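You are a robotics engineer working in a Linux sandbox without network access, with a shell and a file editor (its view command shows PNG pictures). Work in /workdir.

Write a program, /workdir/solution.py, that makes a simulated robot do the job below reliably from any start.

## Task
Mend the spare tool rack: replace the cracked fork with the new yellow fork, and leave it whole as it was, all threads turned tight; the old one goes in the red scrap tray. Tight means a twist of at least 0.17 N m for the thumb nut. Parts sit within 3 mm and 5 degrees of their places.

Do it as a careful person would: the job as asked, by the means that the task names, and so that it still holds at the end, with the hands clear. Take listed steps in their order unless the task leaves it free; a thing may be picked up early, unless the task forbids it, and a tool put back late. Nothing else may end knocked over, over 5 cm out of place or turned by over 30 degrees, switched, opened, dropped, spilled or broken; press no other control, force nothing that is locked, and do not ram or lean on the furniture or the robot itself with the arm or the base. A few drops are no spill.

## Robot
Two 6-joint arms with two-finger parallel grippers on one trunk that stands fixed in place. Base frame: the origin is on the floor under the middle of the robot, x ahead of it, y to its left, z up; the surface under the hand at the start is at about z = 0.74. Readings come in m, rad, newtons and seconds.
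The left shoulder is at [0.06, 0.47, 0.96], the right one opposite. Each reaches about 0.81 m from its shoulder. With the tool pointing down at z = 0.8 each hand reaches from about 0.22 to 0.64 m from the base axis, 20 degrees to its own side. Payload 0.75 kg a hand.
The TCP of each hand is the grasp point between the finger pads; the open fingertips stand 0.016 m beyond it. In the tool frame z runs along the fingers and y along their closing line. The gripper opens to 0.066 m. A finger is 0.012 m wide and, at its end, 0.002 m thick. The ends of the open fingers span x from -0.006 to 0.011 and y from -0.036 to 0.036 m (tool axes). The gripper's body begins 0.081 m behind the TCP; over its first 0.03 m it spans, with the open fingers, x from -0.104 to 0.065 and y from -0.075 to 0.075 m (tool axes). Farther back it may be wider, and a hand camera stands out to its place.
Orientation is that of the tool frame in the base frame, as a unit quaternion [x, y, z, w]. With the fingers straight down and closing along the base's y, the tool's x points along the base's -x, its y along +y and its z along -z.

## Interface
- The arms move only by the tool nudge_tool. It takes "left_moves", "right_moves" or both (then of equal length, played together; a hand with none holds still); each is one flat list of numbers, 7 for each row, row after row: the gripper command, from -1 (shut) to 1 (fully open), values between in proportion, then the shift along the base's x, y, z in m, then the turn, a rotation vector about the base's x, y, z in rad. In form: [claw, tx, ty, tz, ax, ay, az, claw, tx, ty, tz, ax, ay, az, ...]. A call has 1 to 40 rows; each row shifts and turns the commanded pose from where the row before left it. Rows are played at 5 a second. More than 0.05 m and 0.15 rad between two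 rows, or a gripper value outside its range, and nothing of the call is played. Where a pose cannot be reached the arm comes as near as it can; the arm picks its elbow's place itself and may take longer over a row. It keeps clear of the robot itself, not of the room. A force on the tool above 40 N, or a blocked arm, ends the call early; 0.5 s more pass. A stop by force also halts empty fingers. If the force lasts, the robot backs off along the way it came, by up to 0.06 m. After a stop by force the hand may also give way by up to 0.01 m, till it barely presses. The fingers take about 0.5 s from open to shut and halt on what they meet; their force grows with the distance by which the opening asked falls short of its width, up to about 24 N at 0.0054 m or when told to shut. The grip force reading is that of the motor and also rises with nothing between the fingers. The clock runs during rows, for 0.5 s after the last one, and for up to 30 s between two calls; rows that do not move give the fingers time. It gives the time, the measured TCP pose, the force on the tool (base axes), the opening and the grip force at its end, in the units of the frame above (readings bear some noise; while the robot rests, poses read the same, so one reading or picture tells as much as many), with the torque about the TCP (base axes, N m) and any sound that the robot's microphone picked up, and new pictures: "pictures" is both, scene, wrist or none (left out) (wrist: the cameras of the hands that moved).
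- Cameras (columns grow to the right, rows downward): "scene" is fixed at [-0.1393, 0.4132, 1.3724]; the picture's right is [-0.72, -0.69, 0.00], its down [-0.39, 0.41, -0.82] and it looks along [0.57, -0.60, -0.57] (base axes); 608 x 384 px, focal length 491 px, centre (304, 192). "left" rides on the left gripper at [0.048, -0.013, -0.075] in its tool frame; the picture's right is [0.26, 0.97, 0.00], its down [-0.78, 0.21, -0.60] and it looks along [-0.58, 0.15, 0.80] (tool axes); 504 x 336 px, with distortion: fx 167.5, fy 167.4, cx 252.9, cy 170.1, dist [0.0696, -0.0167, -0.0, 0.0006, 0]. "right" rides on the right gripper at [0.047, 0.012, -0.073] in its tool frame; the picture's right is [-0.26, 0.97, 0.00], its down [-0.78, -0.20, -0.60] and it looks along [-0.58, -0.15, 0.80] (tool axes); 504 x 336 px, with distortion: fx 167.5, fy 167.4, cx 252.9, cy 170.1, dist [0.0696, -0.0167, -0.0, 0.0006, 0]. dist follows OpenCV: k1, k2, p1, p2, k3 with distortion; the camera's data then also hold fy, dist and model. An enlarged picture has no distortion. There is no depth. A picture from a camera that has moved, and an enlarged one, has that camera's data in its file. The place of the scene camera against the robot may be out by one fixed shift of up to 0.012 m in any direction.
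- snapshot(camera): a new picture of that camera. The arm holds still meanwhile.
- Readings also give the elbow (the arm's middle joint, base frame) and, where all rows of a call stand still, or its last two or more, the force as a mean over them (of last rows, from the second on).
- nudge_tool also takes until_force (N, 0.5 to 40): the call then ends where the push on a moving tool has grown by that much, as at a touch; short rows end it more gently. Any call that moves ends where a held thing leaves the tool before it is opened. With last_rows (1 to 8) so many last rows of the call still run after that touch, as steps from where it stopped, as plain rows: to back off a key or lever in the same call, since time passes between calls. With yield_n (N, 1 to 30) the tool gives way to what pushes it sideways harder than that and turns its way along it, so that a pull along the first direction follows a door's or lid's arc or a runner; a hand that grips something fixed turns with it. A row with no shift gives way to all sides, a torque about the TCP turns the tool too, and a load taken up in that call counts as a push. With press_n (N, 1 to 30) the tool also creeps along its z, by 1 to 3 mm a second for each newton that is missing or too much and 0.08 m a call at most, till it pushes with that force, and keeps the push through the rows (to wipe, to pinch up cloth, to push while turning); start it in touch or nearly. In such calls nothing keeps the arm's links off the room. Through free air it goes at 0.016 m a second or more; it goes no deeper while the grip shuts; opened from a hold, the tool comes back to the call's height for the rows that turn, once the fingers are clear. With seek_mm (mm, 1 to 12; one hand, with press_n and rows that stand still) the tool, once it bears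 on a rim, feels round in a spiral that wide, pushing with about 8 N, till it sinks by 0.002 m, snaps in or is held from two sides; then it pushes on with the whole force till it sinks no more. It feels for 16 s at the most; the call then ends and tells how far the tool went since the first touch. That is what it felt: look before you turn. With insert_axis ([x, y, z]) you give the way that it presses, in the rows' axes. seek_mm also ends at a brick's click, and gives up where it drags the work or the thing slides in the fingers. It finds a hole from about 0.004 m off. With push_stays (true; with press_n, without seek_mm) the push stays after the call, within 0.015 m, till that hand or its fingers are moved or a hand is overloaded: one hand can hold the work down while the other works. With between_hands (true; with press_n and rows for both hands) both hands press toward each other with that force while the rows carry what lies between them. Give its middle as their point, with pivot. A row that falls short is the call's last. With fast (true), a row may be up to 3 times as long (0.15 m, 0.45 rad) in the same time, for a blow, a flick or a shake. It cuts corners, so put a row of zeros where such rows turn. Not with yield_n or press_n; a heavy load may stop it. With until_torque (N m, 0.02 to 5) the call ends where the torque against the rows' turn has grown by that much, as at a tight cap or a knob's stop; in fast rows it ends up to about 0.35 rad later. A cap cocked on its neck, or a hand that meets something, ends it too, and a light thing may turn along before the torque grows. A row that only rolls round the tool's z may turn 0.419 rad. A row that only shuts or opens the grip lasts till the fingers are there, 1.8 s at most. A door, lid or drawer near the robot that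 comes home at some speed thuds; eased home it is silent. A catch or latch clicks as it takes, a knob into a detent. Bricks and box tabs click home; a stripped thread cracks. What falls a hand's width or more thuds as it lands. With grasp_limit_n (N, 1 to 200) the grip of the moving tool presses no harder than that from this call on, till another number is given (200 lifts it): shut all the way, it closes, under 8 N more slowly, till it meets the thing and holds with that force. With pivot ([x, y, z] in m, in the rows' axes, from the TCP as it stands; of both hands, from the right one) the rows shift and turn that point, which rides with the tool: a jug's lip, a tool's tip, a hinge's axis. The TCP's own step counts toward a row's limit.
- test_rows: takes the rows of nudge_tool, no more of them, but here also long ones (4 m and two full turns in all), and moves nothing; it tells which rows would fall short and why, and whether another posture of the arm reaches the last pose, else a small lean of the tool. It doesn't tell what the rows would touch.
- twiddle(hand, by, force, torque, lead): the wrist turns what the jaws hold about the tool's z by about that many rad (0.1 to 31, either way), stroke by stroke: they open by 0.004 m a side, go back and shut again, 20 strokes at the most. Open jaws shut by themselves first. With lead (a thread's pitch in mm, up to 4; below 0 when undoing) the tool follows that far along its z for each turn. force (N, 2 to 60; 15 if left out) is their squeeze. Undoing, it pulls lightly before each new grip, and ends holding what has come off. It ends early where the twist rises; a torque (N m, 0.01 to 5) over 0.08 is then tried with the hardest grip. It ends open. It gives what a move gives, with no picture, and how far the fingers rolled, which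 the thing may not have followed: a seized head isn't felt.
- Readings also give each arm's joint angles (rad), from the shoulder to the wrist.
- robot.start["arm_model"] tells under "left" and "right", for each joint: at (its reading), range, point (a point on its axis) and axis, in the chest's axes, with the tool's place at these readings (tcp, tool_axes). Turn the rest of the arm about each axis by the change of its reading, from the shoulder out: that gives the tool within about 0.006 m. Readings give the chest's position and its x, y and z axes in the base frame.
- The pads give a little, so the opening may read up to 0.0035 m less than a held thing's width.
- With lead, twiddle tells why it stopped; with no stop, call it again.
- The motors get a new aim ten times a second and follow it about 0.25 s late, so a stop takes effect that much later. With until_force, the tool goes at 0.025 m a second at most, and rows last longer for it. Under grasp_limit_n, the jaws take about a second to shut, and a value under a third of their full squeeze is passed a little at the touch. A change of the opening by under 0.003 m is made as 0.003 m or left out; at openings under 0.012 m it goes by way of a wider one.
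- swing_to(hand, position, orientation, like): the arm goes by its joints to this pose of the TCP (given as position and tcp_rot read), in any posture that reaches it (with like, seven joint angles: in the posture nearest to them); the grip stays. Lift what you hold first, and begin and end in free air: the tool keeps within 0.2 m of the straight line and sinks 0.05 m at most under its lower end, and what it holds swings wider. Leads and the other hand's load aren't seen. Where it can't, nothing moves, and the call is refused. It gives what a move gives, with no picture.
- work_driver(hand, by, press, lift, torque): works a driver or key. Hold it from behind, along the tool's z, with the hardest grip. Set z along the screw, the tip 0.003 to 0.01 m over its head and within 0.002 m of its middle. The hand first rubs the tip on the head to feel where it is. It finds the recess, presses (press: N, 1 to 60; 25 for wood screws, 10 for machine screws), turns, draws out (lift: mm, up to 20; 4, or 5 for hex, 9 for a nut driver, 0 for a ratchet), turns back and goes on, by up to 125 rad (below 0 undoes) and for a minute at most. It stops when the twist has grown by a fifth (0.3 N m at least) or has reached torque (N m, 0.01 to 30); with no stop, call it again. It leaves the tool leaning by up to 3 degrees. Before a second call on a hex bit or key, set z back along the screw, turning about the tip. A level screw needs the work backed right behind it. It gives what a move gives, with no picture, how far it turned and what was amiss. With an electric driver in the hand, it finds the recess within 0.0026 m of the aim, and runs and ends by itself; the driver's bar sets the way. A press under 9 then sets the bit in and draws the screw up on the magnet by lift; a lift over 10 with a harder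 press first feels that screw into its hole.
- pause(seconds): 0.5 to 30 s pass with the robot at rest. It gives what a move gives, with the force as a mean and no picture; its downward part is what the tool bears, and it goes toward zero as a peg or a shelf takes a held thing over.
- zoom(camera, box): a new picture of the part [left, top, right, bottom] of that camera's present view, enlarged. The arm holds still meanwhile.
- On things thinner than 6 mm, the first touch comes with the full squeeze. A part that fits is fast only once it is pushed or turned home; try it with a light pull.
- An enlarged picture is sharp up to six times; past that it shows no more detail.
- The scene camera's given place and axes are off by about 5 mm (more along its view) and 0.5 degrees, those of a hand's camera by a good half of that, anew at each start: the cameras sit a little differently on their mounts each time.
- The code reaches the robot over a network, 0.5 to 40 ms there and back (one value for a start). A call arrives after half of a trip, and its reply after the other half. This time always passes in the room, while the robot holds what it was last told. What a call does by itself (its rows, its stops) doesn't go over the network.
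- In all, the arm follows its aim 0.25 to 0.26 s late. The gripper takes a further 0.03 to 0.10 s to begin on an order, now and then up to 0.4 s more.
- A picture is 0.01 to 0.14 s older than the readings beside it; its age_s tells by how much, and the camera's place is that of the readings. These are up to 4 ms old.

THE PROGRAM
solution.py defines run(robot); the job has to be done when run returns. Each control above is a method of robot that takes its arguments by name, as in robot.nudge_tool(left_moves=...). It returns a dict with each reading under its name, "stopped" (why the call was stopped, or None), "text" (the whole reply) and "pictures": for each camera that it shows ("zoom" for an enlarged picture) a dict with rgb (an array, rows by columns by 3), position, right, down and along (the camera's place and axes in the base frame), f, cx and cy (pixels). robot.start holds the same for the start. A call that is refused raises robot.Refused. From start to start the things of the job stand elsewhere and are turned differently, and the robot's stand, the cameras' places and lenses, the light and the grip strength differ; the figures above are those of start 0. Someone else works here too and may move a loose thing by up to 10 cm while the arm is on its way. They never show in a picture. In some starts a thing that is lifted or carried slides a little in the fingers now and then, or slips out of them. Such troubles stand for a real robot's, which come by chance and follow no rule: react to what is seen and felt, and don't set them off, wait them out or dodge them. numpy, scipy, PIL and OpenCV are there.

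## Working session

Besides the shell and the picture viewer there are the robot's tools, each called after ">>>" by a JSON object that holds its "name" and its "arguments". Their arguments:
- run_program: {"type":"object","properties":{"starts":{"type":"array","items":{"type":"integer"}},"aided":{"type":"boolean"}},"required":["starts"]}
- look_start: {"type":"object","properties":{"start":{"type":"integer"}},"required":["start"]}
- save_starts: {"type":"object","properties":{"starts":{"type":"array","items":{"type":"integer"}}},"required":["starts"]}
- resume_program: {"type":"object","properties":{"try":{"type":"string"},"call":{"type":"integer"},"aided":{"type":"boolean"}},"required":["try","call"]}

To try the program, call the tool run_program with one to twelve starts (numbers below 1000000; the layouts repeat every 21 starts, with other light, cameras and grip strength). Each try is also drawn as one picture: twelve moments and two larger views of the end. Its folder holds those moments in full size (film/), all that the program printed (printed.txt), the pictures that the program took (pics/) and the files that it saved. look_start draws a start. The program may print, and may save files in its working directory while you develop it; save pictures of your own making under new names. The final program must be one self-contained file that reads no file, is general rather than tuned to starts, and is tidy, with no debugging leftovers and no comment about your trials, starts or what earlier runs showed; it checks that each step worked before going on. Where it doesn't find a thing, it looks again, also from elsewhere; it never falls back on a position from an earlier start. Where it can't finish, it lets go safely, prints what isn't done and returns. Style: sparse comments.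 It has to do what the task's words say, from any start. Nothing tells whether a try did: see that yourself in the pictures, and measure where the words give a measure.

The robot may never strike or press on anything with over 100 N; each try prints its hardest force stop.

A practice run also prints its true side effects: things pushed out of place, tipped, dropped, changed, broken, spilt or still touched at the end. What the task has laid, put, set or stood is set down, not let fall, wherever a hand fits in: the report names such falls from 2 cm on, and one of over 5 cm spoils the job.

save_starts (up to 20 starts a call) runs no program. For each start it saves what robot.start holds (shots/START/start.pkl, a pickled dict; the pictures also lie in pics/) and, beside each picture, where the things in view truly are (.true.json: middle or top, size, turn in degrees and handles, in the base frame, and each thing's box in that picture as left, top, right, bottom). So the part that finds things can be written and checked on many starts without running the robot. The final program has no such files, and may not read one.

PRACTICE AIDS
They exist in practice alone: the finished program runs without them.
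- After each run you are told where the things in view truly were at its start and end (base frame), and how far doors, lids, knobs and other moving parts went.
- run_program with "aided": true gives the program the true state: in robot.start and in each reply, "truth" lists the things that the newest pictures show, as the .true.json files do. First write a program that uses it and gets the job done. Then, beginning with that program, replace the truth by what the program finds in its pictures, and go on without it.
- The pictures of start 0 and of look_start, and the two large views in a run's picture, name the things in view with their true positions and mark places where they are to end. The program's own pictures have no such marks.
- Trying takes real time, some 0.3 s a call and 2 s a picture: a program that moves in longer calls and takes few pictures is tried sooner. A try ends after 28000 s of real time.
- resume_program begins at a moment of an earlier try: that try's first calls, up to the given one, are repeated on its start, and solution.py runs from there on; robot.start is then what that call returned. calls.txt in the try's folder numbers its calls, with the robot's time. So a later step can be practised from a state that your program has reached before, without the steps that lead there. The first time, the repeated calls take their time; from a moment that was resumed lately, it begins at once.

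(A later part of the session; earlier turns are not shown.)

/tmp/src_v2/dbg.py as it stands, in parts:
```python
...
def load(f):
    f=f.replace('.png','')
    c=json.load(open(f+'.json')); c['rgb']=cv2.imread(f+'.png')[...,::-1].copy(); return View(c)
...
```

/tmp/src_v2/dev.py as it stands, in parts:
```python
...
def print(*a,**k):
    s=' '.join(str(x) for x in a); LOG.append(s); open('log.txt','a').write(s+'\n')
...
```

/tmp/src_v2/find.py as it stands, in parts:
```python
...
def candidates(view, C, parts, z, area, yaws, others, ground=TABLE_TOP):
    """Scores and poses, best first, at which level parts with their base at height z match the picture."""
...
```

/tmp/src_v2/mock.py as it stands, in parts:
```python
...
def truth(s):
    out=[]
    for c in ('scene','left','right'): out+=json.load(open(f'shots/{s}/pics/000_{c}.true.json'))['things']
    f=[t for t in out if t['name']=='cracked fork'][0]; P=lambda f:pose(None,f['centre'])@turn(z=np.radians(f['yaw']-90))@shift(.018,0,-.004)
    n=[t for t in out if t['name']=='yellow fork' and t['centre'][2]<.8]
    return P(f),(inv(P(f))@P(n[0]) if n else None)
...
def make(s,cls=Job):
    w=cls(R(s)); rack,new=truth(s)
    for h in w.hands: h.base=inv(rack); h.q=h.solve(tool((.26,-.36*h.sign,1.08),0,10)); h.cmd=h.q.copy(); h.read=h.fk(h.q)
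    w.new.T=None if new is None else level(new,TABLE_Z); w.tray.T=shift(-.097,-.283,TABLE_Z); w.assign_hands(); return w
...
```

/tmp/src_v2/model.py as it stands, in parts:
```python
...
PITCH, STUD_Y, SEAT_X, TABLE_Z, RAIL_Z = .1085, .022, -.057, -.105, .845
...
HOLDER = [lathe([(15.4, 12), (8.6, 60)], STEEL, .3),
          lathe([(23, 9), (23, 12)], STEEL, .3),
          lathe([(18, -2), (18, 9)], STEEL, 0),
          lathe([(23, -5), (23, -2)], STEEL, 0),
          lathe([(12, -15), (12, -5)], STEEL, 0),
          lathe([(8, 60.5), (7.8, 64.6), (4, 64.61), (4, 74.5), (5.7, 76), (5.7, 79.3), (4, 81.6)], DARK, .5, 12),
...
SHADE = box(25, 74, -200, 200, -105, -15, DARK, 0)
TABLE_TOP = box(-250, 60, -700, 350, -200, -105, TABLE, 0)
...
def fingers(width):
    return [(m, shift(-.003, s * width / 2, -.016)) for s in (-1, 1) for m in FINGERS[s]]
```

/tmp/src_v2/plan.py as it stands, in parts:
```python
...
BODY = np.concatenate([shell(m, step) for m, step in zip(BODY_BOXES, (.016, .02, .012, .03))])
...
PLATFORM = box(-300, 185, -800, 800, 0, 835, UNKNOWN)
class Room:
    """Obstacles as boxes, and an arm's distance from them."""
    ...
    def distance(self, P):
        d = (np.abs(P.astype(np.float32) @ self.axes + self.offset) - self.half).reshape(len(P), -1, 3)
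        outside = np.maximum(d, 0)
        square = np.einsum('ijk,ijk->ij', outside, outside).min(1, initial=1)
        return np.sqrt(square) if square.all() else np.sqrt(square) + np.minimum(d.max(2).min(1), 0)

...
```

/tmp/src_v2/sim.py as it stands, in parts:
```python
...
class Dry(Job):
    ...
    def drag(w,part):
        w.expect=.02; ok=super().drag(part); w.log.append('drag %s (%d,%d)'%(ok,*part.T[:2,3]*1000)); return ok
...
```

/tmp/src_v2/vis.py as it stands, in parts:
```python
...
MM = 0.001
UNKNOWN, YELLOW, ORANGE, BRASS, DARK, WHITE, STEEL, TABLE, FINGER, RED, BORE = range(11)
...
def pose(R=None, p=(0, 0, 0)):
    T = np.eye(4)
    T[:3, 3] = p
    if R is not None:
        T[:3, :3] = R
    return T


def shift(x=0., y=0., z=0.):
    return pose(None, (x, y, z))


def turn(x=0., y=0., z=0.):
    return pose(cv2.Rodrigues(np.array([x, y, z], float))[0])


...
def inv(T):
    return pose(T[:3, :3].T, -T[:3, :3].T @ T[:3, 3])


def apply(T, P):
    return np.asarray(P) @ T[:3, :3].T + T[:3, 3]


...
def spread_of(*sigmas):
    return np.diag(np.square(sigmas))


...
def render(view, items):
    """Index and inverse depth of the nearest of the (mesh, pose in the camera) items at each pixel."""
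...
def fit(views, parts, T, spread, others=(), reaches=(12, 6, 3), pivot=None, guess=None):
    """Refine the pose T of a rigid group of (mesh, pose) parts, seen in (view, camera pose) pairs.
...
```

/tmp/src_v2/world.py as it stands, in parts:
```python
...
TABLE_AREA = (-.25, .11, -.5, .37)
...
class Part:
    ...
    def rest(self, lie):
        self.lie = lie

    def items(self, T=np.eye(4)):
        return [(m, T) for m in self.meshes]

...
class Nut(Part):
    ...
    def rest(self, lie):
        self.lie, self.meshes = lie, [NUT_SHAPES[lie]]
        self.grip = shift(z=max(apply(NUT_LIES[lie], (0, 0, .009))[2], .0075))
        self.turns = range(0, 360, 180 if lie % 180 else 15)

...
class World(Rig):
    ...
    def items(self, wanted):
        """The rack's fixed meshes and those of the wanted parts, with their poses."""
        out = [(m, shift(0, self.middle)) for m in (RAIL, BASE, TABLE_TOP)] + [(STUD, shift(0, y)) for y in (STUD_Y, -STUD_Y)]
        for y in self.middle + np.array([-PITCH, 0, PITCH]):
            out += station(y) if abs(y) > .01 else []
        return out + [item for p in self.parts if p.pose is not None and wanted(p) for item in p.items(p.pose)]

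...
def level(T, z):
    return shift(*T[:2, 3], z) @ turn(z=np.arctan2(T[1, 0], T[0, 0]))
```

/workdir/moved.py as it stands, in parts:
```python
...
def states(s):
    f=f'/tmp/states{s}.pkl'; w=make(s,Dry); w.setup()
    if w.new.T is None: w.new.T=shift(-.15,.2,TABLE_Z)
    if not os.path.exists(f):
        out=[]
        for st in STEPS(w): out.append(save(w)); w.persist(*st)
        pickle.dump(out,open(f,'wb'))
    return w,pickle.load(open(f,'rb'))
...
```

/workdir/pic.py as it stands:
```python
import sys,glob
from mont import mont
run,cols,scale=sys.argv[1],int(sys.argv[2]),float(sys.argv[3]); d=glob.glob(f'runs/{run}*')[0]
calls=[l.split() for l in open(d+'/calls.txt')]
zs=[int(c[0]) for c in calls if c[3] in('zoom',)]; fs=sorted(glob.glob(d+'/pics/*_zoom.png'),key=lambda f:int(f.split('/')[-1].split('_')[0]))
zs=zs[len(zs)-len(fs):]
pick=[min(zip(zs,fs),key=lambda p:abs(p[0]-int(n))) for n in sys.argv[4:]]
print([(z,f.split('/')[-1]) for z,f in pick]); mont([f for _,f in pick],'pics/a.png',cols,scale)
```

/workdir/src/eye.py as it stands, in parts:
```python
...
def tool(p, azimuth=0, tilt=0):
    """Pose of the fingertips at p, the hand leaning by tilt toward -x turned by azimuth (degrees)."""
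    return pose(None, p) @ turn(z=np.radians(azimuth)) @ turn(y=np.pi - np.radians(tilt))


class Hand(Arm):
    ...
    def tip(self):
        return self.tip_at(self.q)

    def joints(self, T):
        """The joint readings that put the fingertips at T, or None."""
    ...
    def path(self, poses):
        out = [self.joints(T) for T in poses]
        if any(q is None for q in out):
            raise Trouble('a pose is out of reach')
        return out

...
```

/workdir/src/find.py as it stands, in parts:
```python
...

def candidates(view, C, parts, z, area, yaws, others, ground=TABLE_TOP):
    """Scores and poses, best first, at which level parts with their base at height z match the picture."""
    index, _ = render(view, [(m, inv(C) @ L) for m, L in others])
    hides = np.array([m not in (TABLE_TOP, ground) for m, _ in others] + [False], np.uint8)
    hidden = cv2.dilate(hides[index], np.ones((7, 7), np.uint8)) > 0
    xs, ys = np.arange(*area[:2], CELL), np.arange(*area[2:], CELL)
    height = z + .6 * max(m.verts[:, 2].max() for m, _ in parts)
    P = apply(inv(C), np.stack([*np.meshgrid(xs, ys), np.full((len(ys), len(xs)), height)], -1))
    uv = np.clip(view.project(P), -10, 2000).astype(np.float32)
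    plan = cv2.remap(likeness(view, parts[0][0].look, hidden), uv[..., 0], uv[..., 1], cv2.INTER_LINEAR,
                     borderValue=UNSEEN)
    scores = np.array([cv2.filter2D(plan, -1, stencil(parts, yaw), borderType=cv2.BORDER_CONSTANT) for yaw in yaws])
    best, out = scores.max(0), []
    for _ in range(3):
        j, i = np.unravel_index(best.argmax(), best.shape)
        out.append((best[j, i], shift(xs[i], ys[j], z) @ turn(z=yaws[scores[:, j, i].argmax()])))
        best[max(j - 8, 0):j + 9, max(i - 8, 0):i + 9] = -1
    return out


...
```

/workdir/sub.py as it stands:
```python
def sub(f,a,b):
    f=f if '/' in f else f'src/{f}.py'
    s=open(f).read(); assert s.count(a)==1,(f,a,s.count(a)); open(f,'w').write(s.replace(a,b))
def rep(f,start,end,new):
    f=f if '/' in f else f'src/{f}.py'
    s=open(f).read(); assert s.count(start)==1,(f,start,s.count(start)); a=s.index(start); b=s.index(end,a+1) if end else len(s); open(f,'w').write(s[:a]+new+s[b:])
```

View /workdir/pics/b.png

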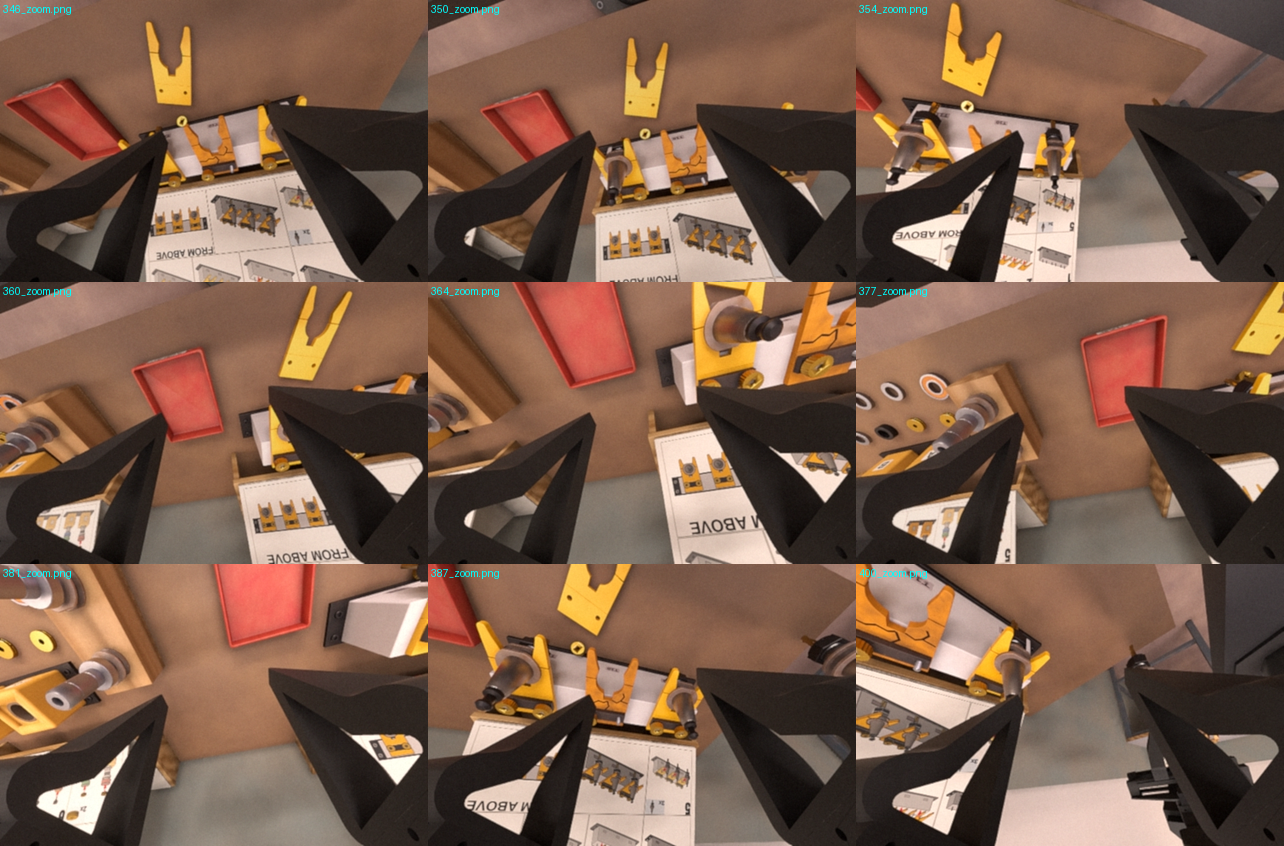

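```bash
cd /workdir && cat > /tmp/nb.py <<'EOF'
import sys,glob; sys.path.insert(0,'/workdir/src')
from mock import *
from dbg import load,overlay,grid
np.set_printoptions(precision=1)
def pics(run,s,lo,hi):
    w=make(s); rack,_=truth(s); w.holder.mounted=False; w.holder.T=None; w.nuts[0].T=None; w.nuts[0].mounted=False
    if s==168: w.new.T=level(inv(rack)@pose(None,(.338,-.046,.744))@turn(z=np.radians(69-90))@shift(.018,0,-.004),TABLE_Z)
    h=w.worker; h.width=.066
    for f in sorted(glob.glob(f'runs/{run}/pics/*_zoom.json')):
        n=int(f.split('/')[-1].split('_')[0])
        if not lo<=n<=hi or abs(json.load(open(f))['f']-188)>2: continue
        view=load(f[:-5]); C=inv(rack)@view.T; tip=C@inv(h.mount); jaws=[(m,tip@L) for m,L in fingers(.066)]
        G,share,_=fit([(view,C)],w.items(lambda p:p.mounted),np.eye(4),spread_of(*[.01]*3,*[.04]*3),jaws,(30,20,12,6,3),tip)
        if share<.5: continue
        C=inv(G)@C; tip=C@inv(h.mount)
        yield n,w,view,C,w.items(lambda p:p is not w.nuts[0])+[(SHADE,np.eye(4))]+[(m,tip@L) for m,L in fingers(.066)]
if __name__=='__main__':
  for run,s,lo,hi in (('059_start168',168,340,430),('059_start169',169,0,999)):
    for n,w,view,C,others in pics(run,s,lo,hi):
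        out=[]
        for score,T in candidates(view,C,w.nuts[0].items(),TABLE_Z,TABLE_AREA,[0.],others):
            if score<.2: break
            G,share,_=fit([(view,C)],w.nuts[0].items(),T,spread_of(.008,.008,.002,.01,.01,.08),others,(10,6,3)); out.append('%.2f+%.2f %s'%(score,share,G[:2,3]*1000))
        print(s,n,C[:3,3]*1000,out)
EOF
python3 /tmp/nb.py
```

```text
168 346 [-223.5   43.8  195.2] ['0.33+0.73 [-50.5 -64.5]', '0.22+0.36 [-204.6  -43. ]', '0.22+0.46 [-186.4   -1.7]']
168 350 [-210.7  -28.3  204.2] ['0.30+0.00 [-162.6 -487.5]', '0.27+0.36 [-50.4 -65.1]', '0.23+0.31 [-205.8  -48.6]']
168 354 [-307.1   52.1  184.2] ['0.21+0.08 [-149.8  325.2]', '0.20+0.50 [-187.5   -3.3]']
168 360 [-213.  -188.9  204.8] ['0.29+0.44 [-165.9 -485.4]', '0.20+0.00 [-242.5 -100. ]']
168 364 [ -83.3 -188.2  202.9] ['0.22+0.10 [-169.8 -481.5]', '0.21+0.00 [  97.5 -492.5]']
168 368 [-318.5   46.9  153.2] ['0.23+0.36 [-137.1  337.2]']
168 373 [-186.8   46.1  154.7] ['0.29+0.47 [-170.1  338.8]']
168 377 [-212.5 -348.5  205.2] ['0.39+0.78 [-48.4 -66.5]', '0.20+0.00 [-242.5 -285. ]']
168 381 [ -83.1 -346.6  202.2] ['0.23+0.12 [ -10.  -492.8]']
168 387 [-188.4    2.3  195. ] ['0.50+0.35 [-51.7 -65.3]', '0.30+0.33 [-170.5  336.4]', '0.25+0.00 [-242.5  357.5]']
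168 391 [-264.    51.1  204.8] ['0.35+0.38 [-154.9  321.5]', '0.32+0.00 [-160.  -492.5]', '0.23+0.00 [-137.5 -492.5]']
168 395 [-143.9 -110.2  204.8] ['0.22+0.00 [-110.  -477.5]', '0.21+0.00 [-137.5 -477.5]', '0.20+0.00 [-242.5 -300. ]']
168 400 [-212.8   25.2  171.7] ['0.20+0.38 [-165.7  335.1]']
168 404 [-264.4 -108.6  204.2] ['0.32+0.00 [-160. -490.]', '0.29+0.00 [-100.  -487.4]', '0.23+0.00 [-132.5 -490. ]']
168 408 [-307.9   74.4  183. ] ['0.25+0.00 [-240.   357.5]']
168 413 [-225.1   73.1  160.1] []
168 418 [-142.  -268.   205.2] []
168 422 [-265.4 -269.   204.4] ['0.26+0.00 [-130. -490.]', '0.24+0.07 [-152.5 -490.1]', '0.22+0.59 [-205.7  -55. ]']
168 427 [ -24.2 -272.2  203. ] []
169 8 [-257.2   12.8  273.1] []
169 40 [-267.7  -42.7  230.1] []
169 68 [-213.1  -10.7  208. ] []
169 76 [-134.3 -266.6  206. ] ['0.23+0.00 [-240. -490.]']
169 82 [-211.4  -11.   208.3] []
169 87 [-154.1  198.3  205.9] []
169 329 [-162.2  -46.2  209.7] ['0.90+0.84 [-184.1   79.1]', '0.20+0.00 [-67.5 -17.5]']
169 333 [-213.1  -50.2  208.5] ['0.85+0.93 [-183.2   80.6]', '0.24+0.00 [-240.   357.5]']
169 337 [-212.8  110.2  209.8] ['0.33+1.00 [ -49.9 -133.5]', '0.26+0.29 [-185.6   74.4]']
169 342 [-226.4 -119.   199.9] ['0.30+0.82 [ -47.5 -134. ]']
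169 346 [-177.6 -135.2  187.6] ['0.34+0.48 [-178.6 -461.2]']
169 356 [-84.9 270.9 206. ] ['0.21+0.42 [-74.5 292.6]', '0.21+0.33 [-31.3 262.3]']
169 360 [-282.2 -180.8  169.2] ['0.29+0.86 [ -44.3 -131.7]']
169 364 [-135.8  -93.8  198.1] ['0.24+0.80 [-183.7 -452.6]', '0.21+0.00 [-75.    7.5]', '0.21+0.50 [-74.  -78.6]']
169 369 [-187.  -123.3  156.7] ['0.42+0.53 [-169.5 -472.2]']
169 373 [-144.7   28.5  205.4] ['0.86+0.65 [-183.4   78.5]', '0.21+0.12 [-74.8  25.2]', '0.20+0.18 [-71.6 297.3]']
169 377 [-197.5 -132.2  199.9] ['0.90+1.00 [-183.9   79.4]']
169 383 [-265.4   31.7  206.3] ['0.82+0.77 [-184.7   79.4]']
169 387 [-263.3 -129.7  208.1] ['0.81+1.00 [-181.4   80.3]', '0.27+0.44 [-154.8 -450.1]', '0.23+1.00 [ -48.4 -133.8]']
169 391 [-145.6  190.3  205.5] ['0.22+0.00 [-242.5  357.5]']
169 396 [-288.9 -187.1  171.7] ['0.33+0.50 [-150.4 -441.9]', '0.33+0.59 [ -50.7 -132.4]']
169 400 [-135.8  -94.4  198.7] ['0.26+0.71 [-183.8 -453. ]', '0.22+0.00 [-77.5 -77.4]', '0.20+0.00 [-75.1   7.6]']
169 404 [-262.   189.4  206.2] ['0.29+0.29 [-180.4   73.7]']
169 410 [-303.9 -151.4  185.3] ['0.28+0.53 [ -50.6 -134.7]']
169 414 [-24.4 189.2 204.6] []
169 418 [ -95.  -102.6  173.8] ['0.34+0.25 [-198.3 -473.9]']
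```

```bash
cd /workdir && python3 - <<'EOF'
import sys; sys.path.insert(0,'.')
from sub import *
sub('find','''def candidates(view, C, parts, z, area, yaws, others, ground=TABLE_TOP):
    """Scores and poses, best first, at which level parts with their base at height z match the picture."""
    index, _ = render(view, [(m, inv(C) @ L) for m, L in others])
    hides = np.array([m not in (TABLE_TOP, ground) for m, _ in others] + [False], np.uint8)
    hidden = cv2.dilate(hides[index], np.ones((7, 7), np.uint8)) > 0
    xs, ys''','''def covered(view, C, others, look, z):
    """The pixels in which other things may hide a part of this look at height z, or be taken for it."""
    index, near = render(view, [(m, inv(C) @ L) for m, L in others])
    looks = np.array([m.look for m, _ in others] + [TABLE])[index]
    rays = (np.dstack(np.mgrid[:view.h, :view.w][::-1]) - view.c) / view.f
    low = C[2, 3] + (rays @ C[2, :2] + C[2, 2]) / np.maximum(near, 1) < z + .04
    plain = (looks == TABLE) | (look == BRASS) & low & np.isin(looks, (WHITE, DARK))
    return cv2.dilate(np.uint8(~plain), np.ones((7, 7), np.uint8)) > 0


def candidates(view, C, parts, z, area, yaws, others):
    """Scores and poses, best first, at which level parts with their base at height z match the picture."""
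    hidden = covered(view, C, others, parts[0][0].look, z)
    xs, ys''')
EOF
python3 /tmp/nb.py
```

```text
168 346 [-223.5   43.8  195.2] ['0.56+0.64 [-50.2 -67.6]', '0.22+0.36 [-204.6  -43. ]', '0.22+0.46 [-186.4   -1.7]']
168 350 [-210.7  -28.3  204.2] ['0.55+0.36 [-50.4 -65.1]', '0.30+0.00 [-162.6 -487.5]', '0.23+0.31 [-205.8  -48.6]']
168 354 [-307.1   52.1  184.2] ['0.54+0.21 [-49.7 -67.3]', '0.21+0.00 [ -37.5 -122.5]', '0.21+0.00 [-42.5 112.5]']
168 360 [-213.  -188.9  204.8] ['0.29+0.44 [-165.9 -485.4]', '0.20+0.00 [-242.5 -100. ]']
168 364 [ -83.3 -188.2  202.9] ['0.22+0.10 [-169.8 -481.5]', '0.21+0.00 [  97.5 -492.5]']
168 368 [-318.5   46.9  153.2] ['0.23+0.36 [-137.1  337.2]', '0.22+0.23 [-34.3 116.5]']
168 373 [-186.8   46.1  154.7] ['0.29+0.47 [-170.1  338.8]']
168 377 [-212.5 -348.5  205.2] ['0.40+0.78 [-48.4 -66.5]', '0.20+0.00 [-242.5 -285. ]']
168 381 [ -83.1 -346.6  202.2] ['0.23+0.12 [ -10.  -492.8]']
168 387 [-188.4    2.3  195. ] ['0.86+0.67 [-47.4 -67.7]', '0.30+0.33 [-170.5  336.4]', '0.25+0.00 [-242.5  357.5]']
168 391 [-264.    51.1  204.8] ['0.35+0.38 [-154.9  321.5]', '0.32+0.00 [-160.  -492.5]', '0.23+0.00 [-137.5 -492.5]']
168 395 [-143.9 -110.2  204.8] ['0.22+0.00 [-110.  -477.5]', '0.21+0.00 [-137.5 -477.5]', '0.20+0.00 [-242.5 -300. ]']
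168 400 [-212.8   25.2  171.7] ['0.20+0.38 [-165.7  335.1]', '0.20+1.00 [-23.6  25.8]']
168 404 [-264.4 -108.6  204.2] ['0.32+0.00 [-160. -490.]', '0.29+0.00 [-100.  -487.4]', '0.24+0.17 [-52.8 -67.6]']
168 408 [-307.9   74.4  183. ] ['0.25+0.00 [-240.   357.5]', '0.22+0.00 [-40. 110.]']
168 413 [-225.1   73.1  160.1] []
168 418 [-142.  -268.   205.2] []
168 422 [-265.4 -269.   204.4] ['0.26+0.00 [-130. -490.]', '0.24+0.07 [-152.5 -490.1]', '0.22+0.59 [-205.7  -55. ]']
168 427 [ -24.2 -272.2  203. ] []
169 8 [-257.2   12.8  273.1] []
169 40 [-267.7  -42.7  230.1] ['0.21+0.09 [-45.1 117.1]']
169 68 [-213.1  -10.7  208. ] []
169 76 [-134.3 -266.6  206. ] ['0.23+0.00 [-240. -490.]']
169 82 [-211.4  -11.   208.3] ['0.21+0.12 [-45.2 -34.5]']
169 87 [-154.1  198.3  205.9] []
169 329 [-162.2  -46.2  209.7] ['0.90+0.84 [-184.1   79.1]', '0.20+0.00 [-67.5 -17.5]']
169 333 [-213.1  -50.2  208.5] ['0.85+0.93 [-183.2   80.6]', '0.24+0.00 [-240.   357.5]', '0.21+0.22 [-44.8 -14.4]']
169 337 [-212.8  110.2  209.8] ['0.33+1.00 [ -49.9 -133.5]', '0.26+0.29 [-185.6   74.4]']
169 342 [-226.4 -119.   199.9] ['0.58+0.82 [ -47.5 -134. ]']
169 346 [-177.6 -135.2  187.6] ['0.34+0.48 [-178.6 -461.2]', '0.20+0.10 [ -55.  -137.1]']
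169 356 [-84.9 270.9 206. ] ['0.21+0.42 [-74.5 292.6]', '0.21+0.33 [-31.3 262.3]']
169 360 [-282.2 -180.8  169.2] ['0.94+0.82 [ -43.8 -131.6]']
169 364 [-135.8  -93.8  198.1] ['0.24+0.80 [-183.7 -452.6]', '0.21+0.00 [-75.    7.5]', '0.21+0.50 [-74.  -78.6]']
169 369 [-187.  -123.3  156.7] ['0.42+0.53 [-169.5 -472.2]']
169 373 [-144.7   28.5  205.4] ['0.86+0.65 [-183.4   78.5]', '0.21+0.12 [-74.8  25.2]', '0.20+0.18 [-71.6 297.3]']
169 377 [-197.5 -132.2  199.9] ['0.90+1.00 [-183.9   79.4]']
169 383 [-265.4   31.7  206.3] ['0.82+0.77 [-184.7   79.4]']
169 387 [-263.3 -129.7  208.1] ['0.81+1.00 [-181.4   80.3]', '0.65+1.00 [ -48.4 -133.8]', '0.27+0.44 [-154.8 -450.1]']
169 391 [-145.6  190.3  205.5] ['0.22+0.00 [-242.5  357.5]']
169 396 [-288.9 -187.1  171.7] ['0.87+0.82 [ -47.6 -132. ]', '0.33+0.50 [-150.4 -441.9]', '0.20+0.10 [ -37.  -103.9]']
169 400 [-135.8  -94.4  198.7] ['0.26+0.71 [-183.8 -453. ]', '0.22+0.00 [-77.5 -77.4]', '0.20+0.00 [-75.1   7.6]']
169 404 [-262.   189.4  206.2] ['0.29+0.29 [-180.4   73.7]']
169 410 [-303.9 -151.4  185.3] ['0.87+0.71 [ -49.3 -133.9]']
169 414 [-24.4 189.2 204.6] []
169 418 [ -95.  -102.6  173.8] ['0.34+0.25 [-198.3 -473.9]']
```

```bash
cd /workdir && cat moved.py src/sim.py; cat > /tmp/dr.py <<'EOF'
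import sys; sys.path.insert(0,'/workdir')
from moved import *
for s in map(int,sys.argv[1:]):
    w,sts=states(s); t=time.process_time(); print(s,w.worker.name,np.round(inv(w.worker.base)[:2,3],3))
    for x in (-.044,-.06,-.08):
        row=''
        for y in np.arange(-.18,.181,.015):
            load(w,sts[6]); part=w.nuts[1]; part.mounted=False; part.rest(0); part.T=shift(x,y,TABLE_Z)
            try: ok='#' if w.drag(part) else '.'
            except Trouble as e: ok='T'
            row+=ok
        print(x,row,flush=True)
    print('cpu %.0f'%(time.process_time()-t))
EOF
export OMP_NUM_THREADS=1; (timeout 500 python3 /tmp/dr.py 0 6 > /tmp/k0.txt 2>&1 &); timeout 500 python3 /tmp/dr.py 1 7; cat /tmp/k0.txt
```

```text
"""Dry runs with a loose part shifted by up to 10 cm just before it is fetched."""
import sys,os; sys.path.insert(0,'src')
from sim import *
STEPS=lambda w:[(w.stage,w.new,w.rack_options(w.new)),(w.pull_holder,),(w.offer_holder,),(w.hand_over,w.helper),(w.hold_aside,)]+[(w.dismount,p) for p in (*w.nuts,w.strip,w.old)]+[(w.mount,w.new),(w.mount,w.strip),(w.tighten,w.nuts[0]),(w.tighten,w.nuts[1])]
AT={'first':0,'new':9,'strip':10,'nut0':11,'nut1':12}
def save(w): return [h.q for h in w.hands],[h.width for h in w.hands],[(p.T,p.mounted,p.hold and (p.hold.T,p.hold.width)) for p in w.parts]
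def load(w,st):
    qs,ws,ps=st
    for h,q,wd in zip(w.hands,qs,ws): h.q=q; h.cmd=q.copy(); h.read=h.fk(q); h.width=wd
    for p,(T,m,hold) in zip(w.parts,ps): p.T,p.mounted,p.hold=T,m,hold and Grasp(w.helper,*hold)
def states(s):
    f=f'/tmp/states{s}.pkl'; w=make(s,Dry); w.setup()
    if w.new.T is None: w.new.T=shift(-.15,.2,TABLE_Z)
    if not os.path.exists(f):
        out=[]
        for st in STEPS(w): out.append(save(w)); w.persist(*st)
        pickle.dump(out,open(f,'wb'))
    return w,pickle.load(open(f,'rb'))
if __name__=='__main__':
    what,n=sys.argv[1],int(sys.argv[2])
    for s in map(int,sys.argv[3:]):
        w,sts=states(s); k=AT[what]; step=STEPS(w)[k]; part=step[1]; rng=np.random.default_rng(s); bad=[]; ways=0; t=time.process_time()
        for _ in range(n):
            load(w,sts[k]); T0=part.T
            things=Room([i for i in w.items(lambda p:p is not part and not p.hold) if i[0] is not TABLE_TOP])
            while True:
                a,r=rng.uniform(0,2*np.pi),rng.uniform(.05,.1); T=shift(r*np.cos(a),r*np.sin(a))@T0; P=points_of(part.items(T))
                if things.distance(P).min()>.002 and P[:,0].min()>-.25 and P[:,1].max()<.35: break
            part.T=T; w.log=[]
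            try: w.persist(*step); ways+=len(w.log)>1
            except Trouble as e: bad.append('(%d,%d) %s %s'%(*T[:2,3]*1000,e,w.log))
        print(s,what,'from (%d,%d,%d)'%(*T0[:2,3]*1000,np.degrees(np.arctan2(T0[1,0],T0[0,0]))),'staged',ways,'bad',len(bad),'cpu %.0f'%(time.process_time()-t),*bad,sep=' ',flush=True)
"""Kinematic dry run of the whole plan."""
from mock import *
import job, traceback
class Dry(Job):
    verbose=False
    def setup(w):
        w.worst=(1,None); w.moves=0; w.log=[]
        for h in w.hands:
            def follow(path,width=None,h=h,**k):
                h.q=path[-1].copy(); h.cmd=h.q.copy(); h.read=h.fk(h.q); w.moves+=1
                if width is not None: h.grip(width)
                return True
            def grip(width,h=h,**k):
                h.width=width if width>0 else w.expect; return h.width
            h.follow,h.grip,h.relax,h.swing=follow,grip,lambda:None,lambda q,h=h:h.follow([q])
            h.look=lambda *a:None; h.width=OPEN
    def travel(w,hand,T,width=None):
        room=w.room(hand); ex=points_of(w.held(hand)); wd=max(hand.width,width or 0); path=room.route(hand,T,wd,ex)
        c=min(room.clearance(hand,q,wd,ex) for q in path)
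        if c<w.worst[0]: w.worst=c,w.step
        hand.follow(path,width=width)
    def look(w,*a): return True
    def measure(w,hand,part,*a,**k): return part.pose,1.
    def spot(w,*a): return True
    def prepare(w): return True
    def take(w,part,grasp): w.expect=grasp.width; w.log.append(f'{grasp.hand.name[0]}:{part.name.split()[0]}'); return super().take(part,grasp)
    def lower(w,hand,G,depth):
        p=[p for p in w.parts if p.hand is hand][0]; z=w.floor
        hand.move(raised(hand.tip,z-p.pose[2,3])); return True
    def set_down(w,part,T): w.floor=T[2,3]; w.log.append('(%d,%d)'%tuple(T[:2,3]*1000)); return super().set_down(part,T)
    def put_on(w,part,seat,yaw=0.): w.floor=seat; return super().put_on(part,seat,yaw)
    def reach_nut(w,nut,plan): w.expect=.02; w.off=True; return super().reach_nut(nut,plan)
    def start_nut(w,nut): w.off=False; return super().start_nut(nut)
    def comes_off(w): return True
    def twist_nut(w,nut,plan): return .3,1
    def grip_holder(w,g): w.expect=g.width; return super().grip_holder(g)
    def hand_over(w,hand):
        r=super().hand_over(hand); w.log.append('meet(%d,%d) L%.2f q4 %.1f'%(*w.holder.pose[:2,3]*1000,w.lever(hand,w.holder.pose),hand.q[4])); return r
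    def hold_aside(w):
        r=super().hold_aside(); w.log.append('aside(%d,%d) L%.2f'%(*w.holder.pose[:2,3]*1000,w.lever(w.helper,w.holder.pose))); return r
    def holder_yaw(w,hand): w.yaws=getattr(w,'yaws',0)+1; return 30 if w.yaws==1 else 0
    def look_for(w,hands,part,place):
        T=w.tray0 if part is w.tray else w.where[part]; r=super().look_for(hands,part,place); part.T=T; return r
    def search(w,hands,part): w.tray0=w.tray.T; w.where={part:part.T}; lie=part.lie; super().search(hands,part); part.rest(lie)
    def examine(w,hands,nut): pass
    def regroup(w): raise
    def drag(w,part):
        w.expect=.02; ok=super().drag(part); w.log.append('drag %s (%d,%d)'%(ok,*part.T[:2,3]*1000)); return ok
    def persist(w,step,*a):
        w.step=step.__name__+' '+' '.join(getattr(x,'name','') for x in a[:1]); t=time.process_time(); super().persist(step,*a)
        if w.verbose: print(w.step,'%.1f'%(time.process_time()-t),w.log[-2:])
def dry(s,change=None):
    w=make(s,Dry); w.setup(); t=time.process_time()
    if w.new.T is None: w.new.T=shift(-.15,.2,TABLE_Z)
    if change: change(w)
    try: w.mend(); res='ok'
    except Trouble as e: res=f'FAIL in {w.step}: {e}'+(traceback.format_exc() if Dry.verbose else '')
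    print(s,w.worker.name,res,'cpu %.0f'%(time.process_time()-t),'worst %.1f %s'%(w.worst[0]*1000,w.worst[1]),' '.join(w.log),flush=True)
if __name__=='__main__':
    Dry.verbose=len(sys.argv)==2
    for s in sys.argv[1:]: dry(int(s))
1 left [0.5 0.1]
0 right [0.5 0. ]
Traceback (most recent call last):
  File "/tmp/dr.py", line 9, in <module>
    try: ok='#' if w.drag(part) else '.'
                   ~~~~~~^^^^^^
  File "/workdir/src/sim.py", line 48, in drag
    w.expect=.02; ok=super().drag(part); w.log.append('drag %s (%d,%d)'%(ok,*part.T[:2,3]*1000)); return ok
                     ~~~~~~~~~~~~^^^^^^
  File "/workdir/src/job.py", line 362, in drag
    self.approach(hand, T @ shift(z=-.05), opening)
    ~~~~~~~~~~~~~^^^^^^^^^^^^^^^^^^^^^^^^^^^^^^^^^^
  File "/workdir/src/job.py", line 144, in approach
    self.travel(hand, T @ shift(z=ahead), width)
    ~~~~~~~~~~~^^^^^^^^^^^^^^^^^^^^^^^^^^^^^^^^^
  File "/workdir/src/sim.py", line 20, in travel
    if c<w.worst[0]: w.worst=c,w.step
                               ^^^^^^
AttributeError: 'Dry' object has no attribute 'step'. Did you mean: 'setup'?Traceback (most recent call last):
  File "/tmp/dr.py", line 9, in <module>
    try: ok='#' if w.drag(part) else '.'
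                   ~~~~~~^^^^^^
  File "/workdir/src/sim.py", line 48, in drag
    w.expect=.02; ok=super().drag(part); w.log.append('drag %s (%d,%d)'%(ok,*part.T[:2,3]*1000)); return ok
                     ~~~~~~~~~~~~^^^^^^
  File "/workdir/src/job.py", line 362, in drag
    self.approach(hand, T @ shift(z=-.05), opening)
    ~~~~~~~~~~~~~^^^^^^^^^^^^^^^^^^^^^^^^^^^^^^^^^^
  File "/workdir/src/job.py", line 144, in approach
    self.travel(hand, T @ shift(z=ahead), width)
    ~~~~~~~~~~~^^^^^^^^^^^^^^^^^^^^^^^^^^^^^^^^^
  File "/workdir/src/sim.py", line 20, in travel
    if c<w.worst[0]: w.worst=c,w.step
                               ^^^^^^
AttributeError: 'Dry' object has no attribute 'step'. Did you mean: 'setup'?
```

```bash
cd /workdir && sed -i 's/    w,sts=states(s); t=/    w,sts=states(s); w.step="drag"; t=/; s/np.round(inv(w.worker.base)\[:2,3\],3)/inv(w.worker.base)[:2,3]*1000/' /tmp/dr.py; export OMP_NUM_THREADS=1; (timeout 500 python3 /tmp/dr.py 0 6 > /tmp/k0.txt 2>&1 &); timeout 500 python3 /tmp/dr.py 1 7; cat /tmp/k0.txt; python3 - <<'EOF'
import sys; sys.path.insert(0,'/workdir/src')
from mock import *
for s in range(21):
    w=make(s); print(s,w.worker.name,inv(w.worker.base)[:2,3]*1000,end=' | ')
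EOF
```

```text
1 left [465. 103.]
-0.044 #.......#########.....###
-0.06 #########################
-0.08 #########################
cpu 134
7 right [515.   3.]
-0.044 ###.....#########........
-0.06 ###################......
-0.08 #####################....
cpu 32
0 right [465.   3.]
-0.044 ###.....#########........
-0.06 ####################.....
-0.08 #######################..
cpu 138
6 right [465. -97.]
-0.044 ###.....#########.......#
0 right [465.   3.] | 1 left [465. 103.] | 2 left [465. 103.] | 3 right [465.   3.] | 4 right [465.   3.] | 5 left [515. 103.] | 6 right [465. -97.] | 7 right [515.   3.] | 8 right [465. -97.] | 9 right [515.   3.] | 10 left [465. 103.] | 11 right [465.   3.] | 12 right [465.   3.] | 13 right [515.   3.] | 14 left [465. 103.] | 15 left [465.  53.] | 16 left [361.7 295.7] | 17 right [465. -47.] | 18 right [515.   3.] | 19 left [465.  53.] | 20 left [465.  53.] | 
```

```bash
cd /workdir && cat > /tmp/dr2.py <<'EOF'
import sys; sys.path.insert(0,'/workdir')
from moved import *
def dense(m,L):
    P=apply(L,m.verts); return np.concatenate([np.linspace(P[a],P[b],max(2,int(np.linalg.norm(P[a]-P[b])/.003))) for a,b,_,_ in m.edges if a<b])
CYL=[(15.4,12,60),(23,-5,12),(12,-15,-5),(8,60,82),(17,-42,-15),(5,-75,-42)]
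def cyl(P):
    r=np.hypot(P[:,0]-SEAT_X,abs(P[:,1])-PITCH); d=1
    for R_,a,b in CYL:
        rr=R_*MM if R_!=15.4 else np.interp(P[:,2],(.012,.06),(.0154,.0086))
        dr=r-rr; dz=np.maximum(a*MM-P[:,2],P[:,2]-b*MM); d=np.minimum(d,np.hypot(np.maximum(dr,0),np.maximum(dz,0))+np.minimum(np.maximum(dr,dz),0))
    return d
s=int(sys.argv[1]); w,sts=states(s); load(w,sts[6]); h=w.worker
room=Room([i for i in w.items(lambda p:p.mounted) if i[0] not in HOLDER]+[(PLATFORM,h.base)])
for x in (-.045,-.049):
  for y in np.arange(-.165,.166,.015):
    best=(-1,)
    for op in (.032,):
        F=np.concatenate([dense(m,L) for m,L in fingers(op)])[::2]
        for tilt,a,z,depth in product((46,50,54,57),range(-60,61,10),(.006,.009,.012),(.003,0)):
            T=tool((x,y,TABLE_Z+z),a,tilt)@shift(z=depth); P=apply(T,F); B=apply(T,BODY)
            c=min(cyl(P).min(),cyl(B).min()-.002)
            if c<best[0]: continue
            c=min(c,room.distance(B).min()-.002)
            if c<best[0]: continue
            c=min(c,room.distance(P).min()+.001)
            if c>best[0] and h.joints(T) is not None and h.joints(T@shift(z=-.04)) is not None: best=(c,tilt,a,z,depth)
    print('%.0f %.0f: %.1f'%(x*1000,y*1000,best[0]*1000),best[1:],flush=True)
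EOF
export OMP_NUM_THREADS=1; (timeout 500 python3 /tmp/dr2.py 0 > /tmp/k0.txt 2>&1 &); timeout 500 python3 /tmp/dr2.py 1 > /tmp/k1.txt; sleep 3; paste /tmp/k0.txt /tmp/k1.txt; python3 pic.py 059_start169 2 1.2 300 322 350 365
```

```text
-45 -165: 8.9 (54, 10, 0.012, 0)	-45 -165: 5.4 (54, 0, 0.012, 0)
-45 -150: 8.4 (54, 10, 0.012, 0)	-45 -150: 5.4 (54, 0, 0.009, 0)
-45 -135: 4.3 (57, 20, 0.012, 0)	-45 -135: 1.1 (57, 0, 0.009, 0)
-45 -120: 4.0 (57, -10, 0.012, 0)	-45 -120: 4.0 (57, -10, 0.012, 0)
-45 -105: 4.8 (57, -10, 0.012, 0)	-45 -105: 4.8 (57, -10, 0.012, 0)
-45 -90: 2.2 (54, -20, 0.006, 0)	-45 -90: 2.2 (54, -20, 0.006, 0)
-45 -75: 5.8 (54, -10, 0.009, 0)	-45 -75: 5.8 (54, -10, 0.009, 0)
-45 -60: 5.4 (54, 0, 0.009, 0)	-45 -60: 5.4 (54, 0, 0.009, 0)
-45 -45: 5.4 (54, 0, 0.009, 0)	-45 -45: 5.4 (54, 0, 0.009, 0)
-45 -30: 5.9 (54, 10, 0.012, 0)	-45 -30: 5.9 (54, 10, 0.012, 0)
-45 -15: 5.4 (54, 0, 0.009, 0)	-45 -15: 5.4 (54, 0, 0.009, 0)
-45 -0: 5.4 (54, 0, 0.009, 0)	-45 -0: 5.4 (54, 0, 0.009, 0)
-45 15: 5.4 (54, 0, 0.009, 0)	-45 15: 5.4 (54, 0, 0.009, 0)
-45 30: 5.4 (54, 0, 0.009, 0)	-45 30: 5.9 (54, -10, 0.012, 0)
-45 45: 5.4 (54, 0, 0.009, 0)	-45 45: 5.4 (54, 0, 0.009, 0)
	-45 60: 5.4 (54, 0, 0.009, 0)
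	-45 75: 5.8 (54, 10, 0.009, 0)
	-45 90: 2.2 (54, 20, 0.006, 0)
	-45 105: 4.8 (57, -10, 0.012, 0)
	-45 120: 4.0 (57, 10, 0.012, 0)
	-45 135: 2.7 (54, -10, 0.009, 0)
	-45 150: 5.4 (54, 0, 0.009, 0)
	-45 165: 9.1 (50, -10, 0.012, 0)
	-49 -165: 8.9 (54, 0, 0.012, 0)
	-49 -150: 8.4 (54, 0, 0.012, 0)
	-49 -135: 3.5 (54, 10, 0.012, 0)
	-49 -120: 3.2 (57, -10, 0.012, 0.003)
	-49 -105: 4.8 (57, -20, 0.012, 0)
	-49 -90: 3.0 (54, -20, 0.009, 0)
	-49 -75: 7.8 (54, -10, 0.012, 0)
	-49 -60: 8.9 (54, 0, 0.012, 0)
	-49 -45: 8.9 (54, 0, 0.012, 0)
	-49 -30: 8.9 (54, 10, 0.012, 0)
	-49 -15: 8.9 (54, 0, 0.012, 0)
	-49 -0: 8.9 (54, 0, 0.012, 0)
	-49 15: 8.9 (54, 0, 0.012, 0)
	-49 30: 8.9 (54, -10, 0.012, 0)
	-49 45: 8.9 (54, 0, 0.012, 0)
	-49 60: 8.9 (54, 0, 0.012, 0)
	-49 75: 7.8 (54, 10, 0.012, 0)
	-49 90: 3.0 (54, 20, 0.009, 0)
	-49 105: 4.8 (57, -10, 0.012, 0)
	-49 120: 3.2 (57, 10, 0.012, 0.003)
	-49 135: 4.6 (54, -10, 0.009, 0)
	-49 150: 8.4 (54, 0, 0.012, 0)
	-49 165: 9.4 (50, -10, 0.012, 0)
[(300, '346_zoom.png'), (322, '369_zoom.png'), (348, '396_zoom.png'), (365, '414_zoom.png')]
```

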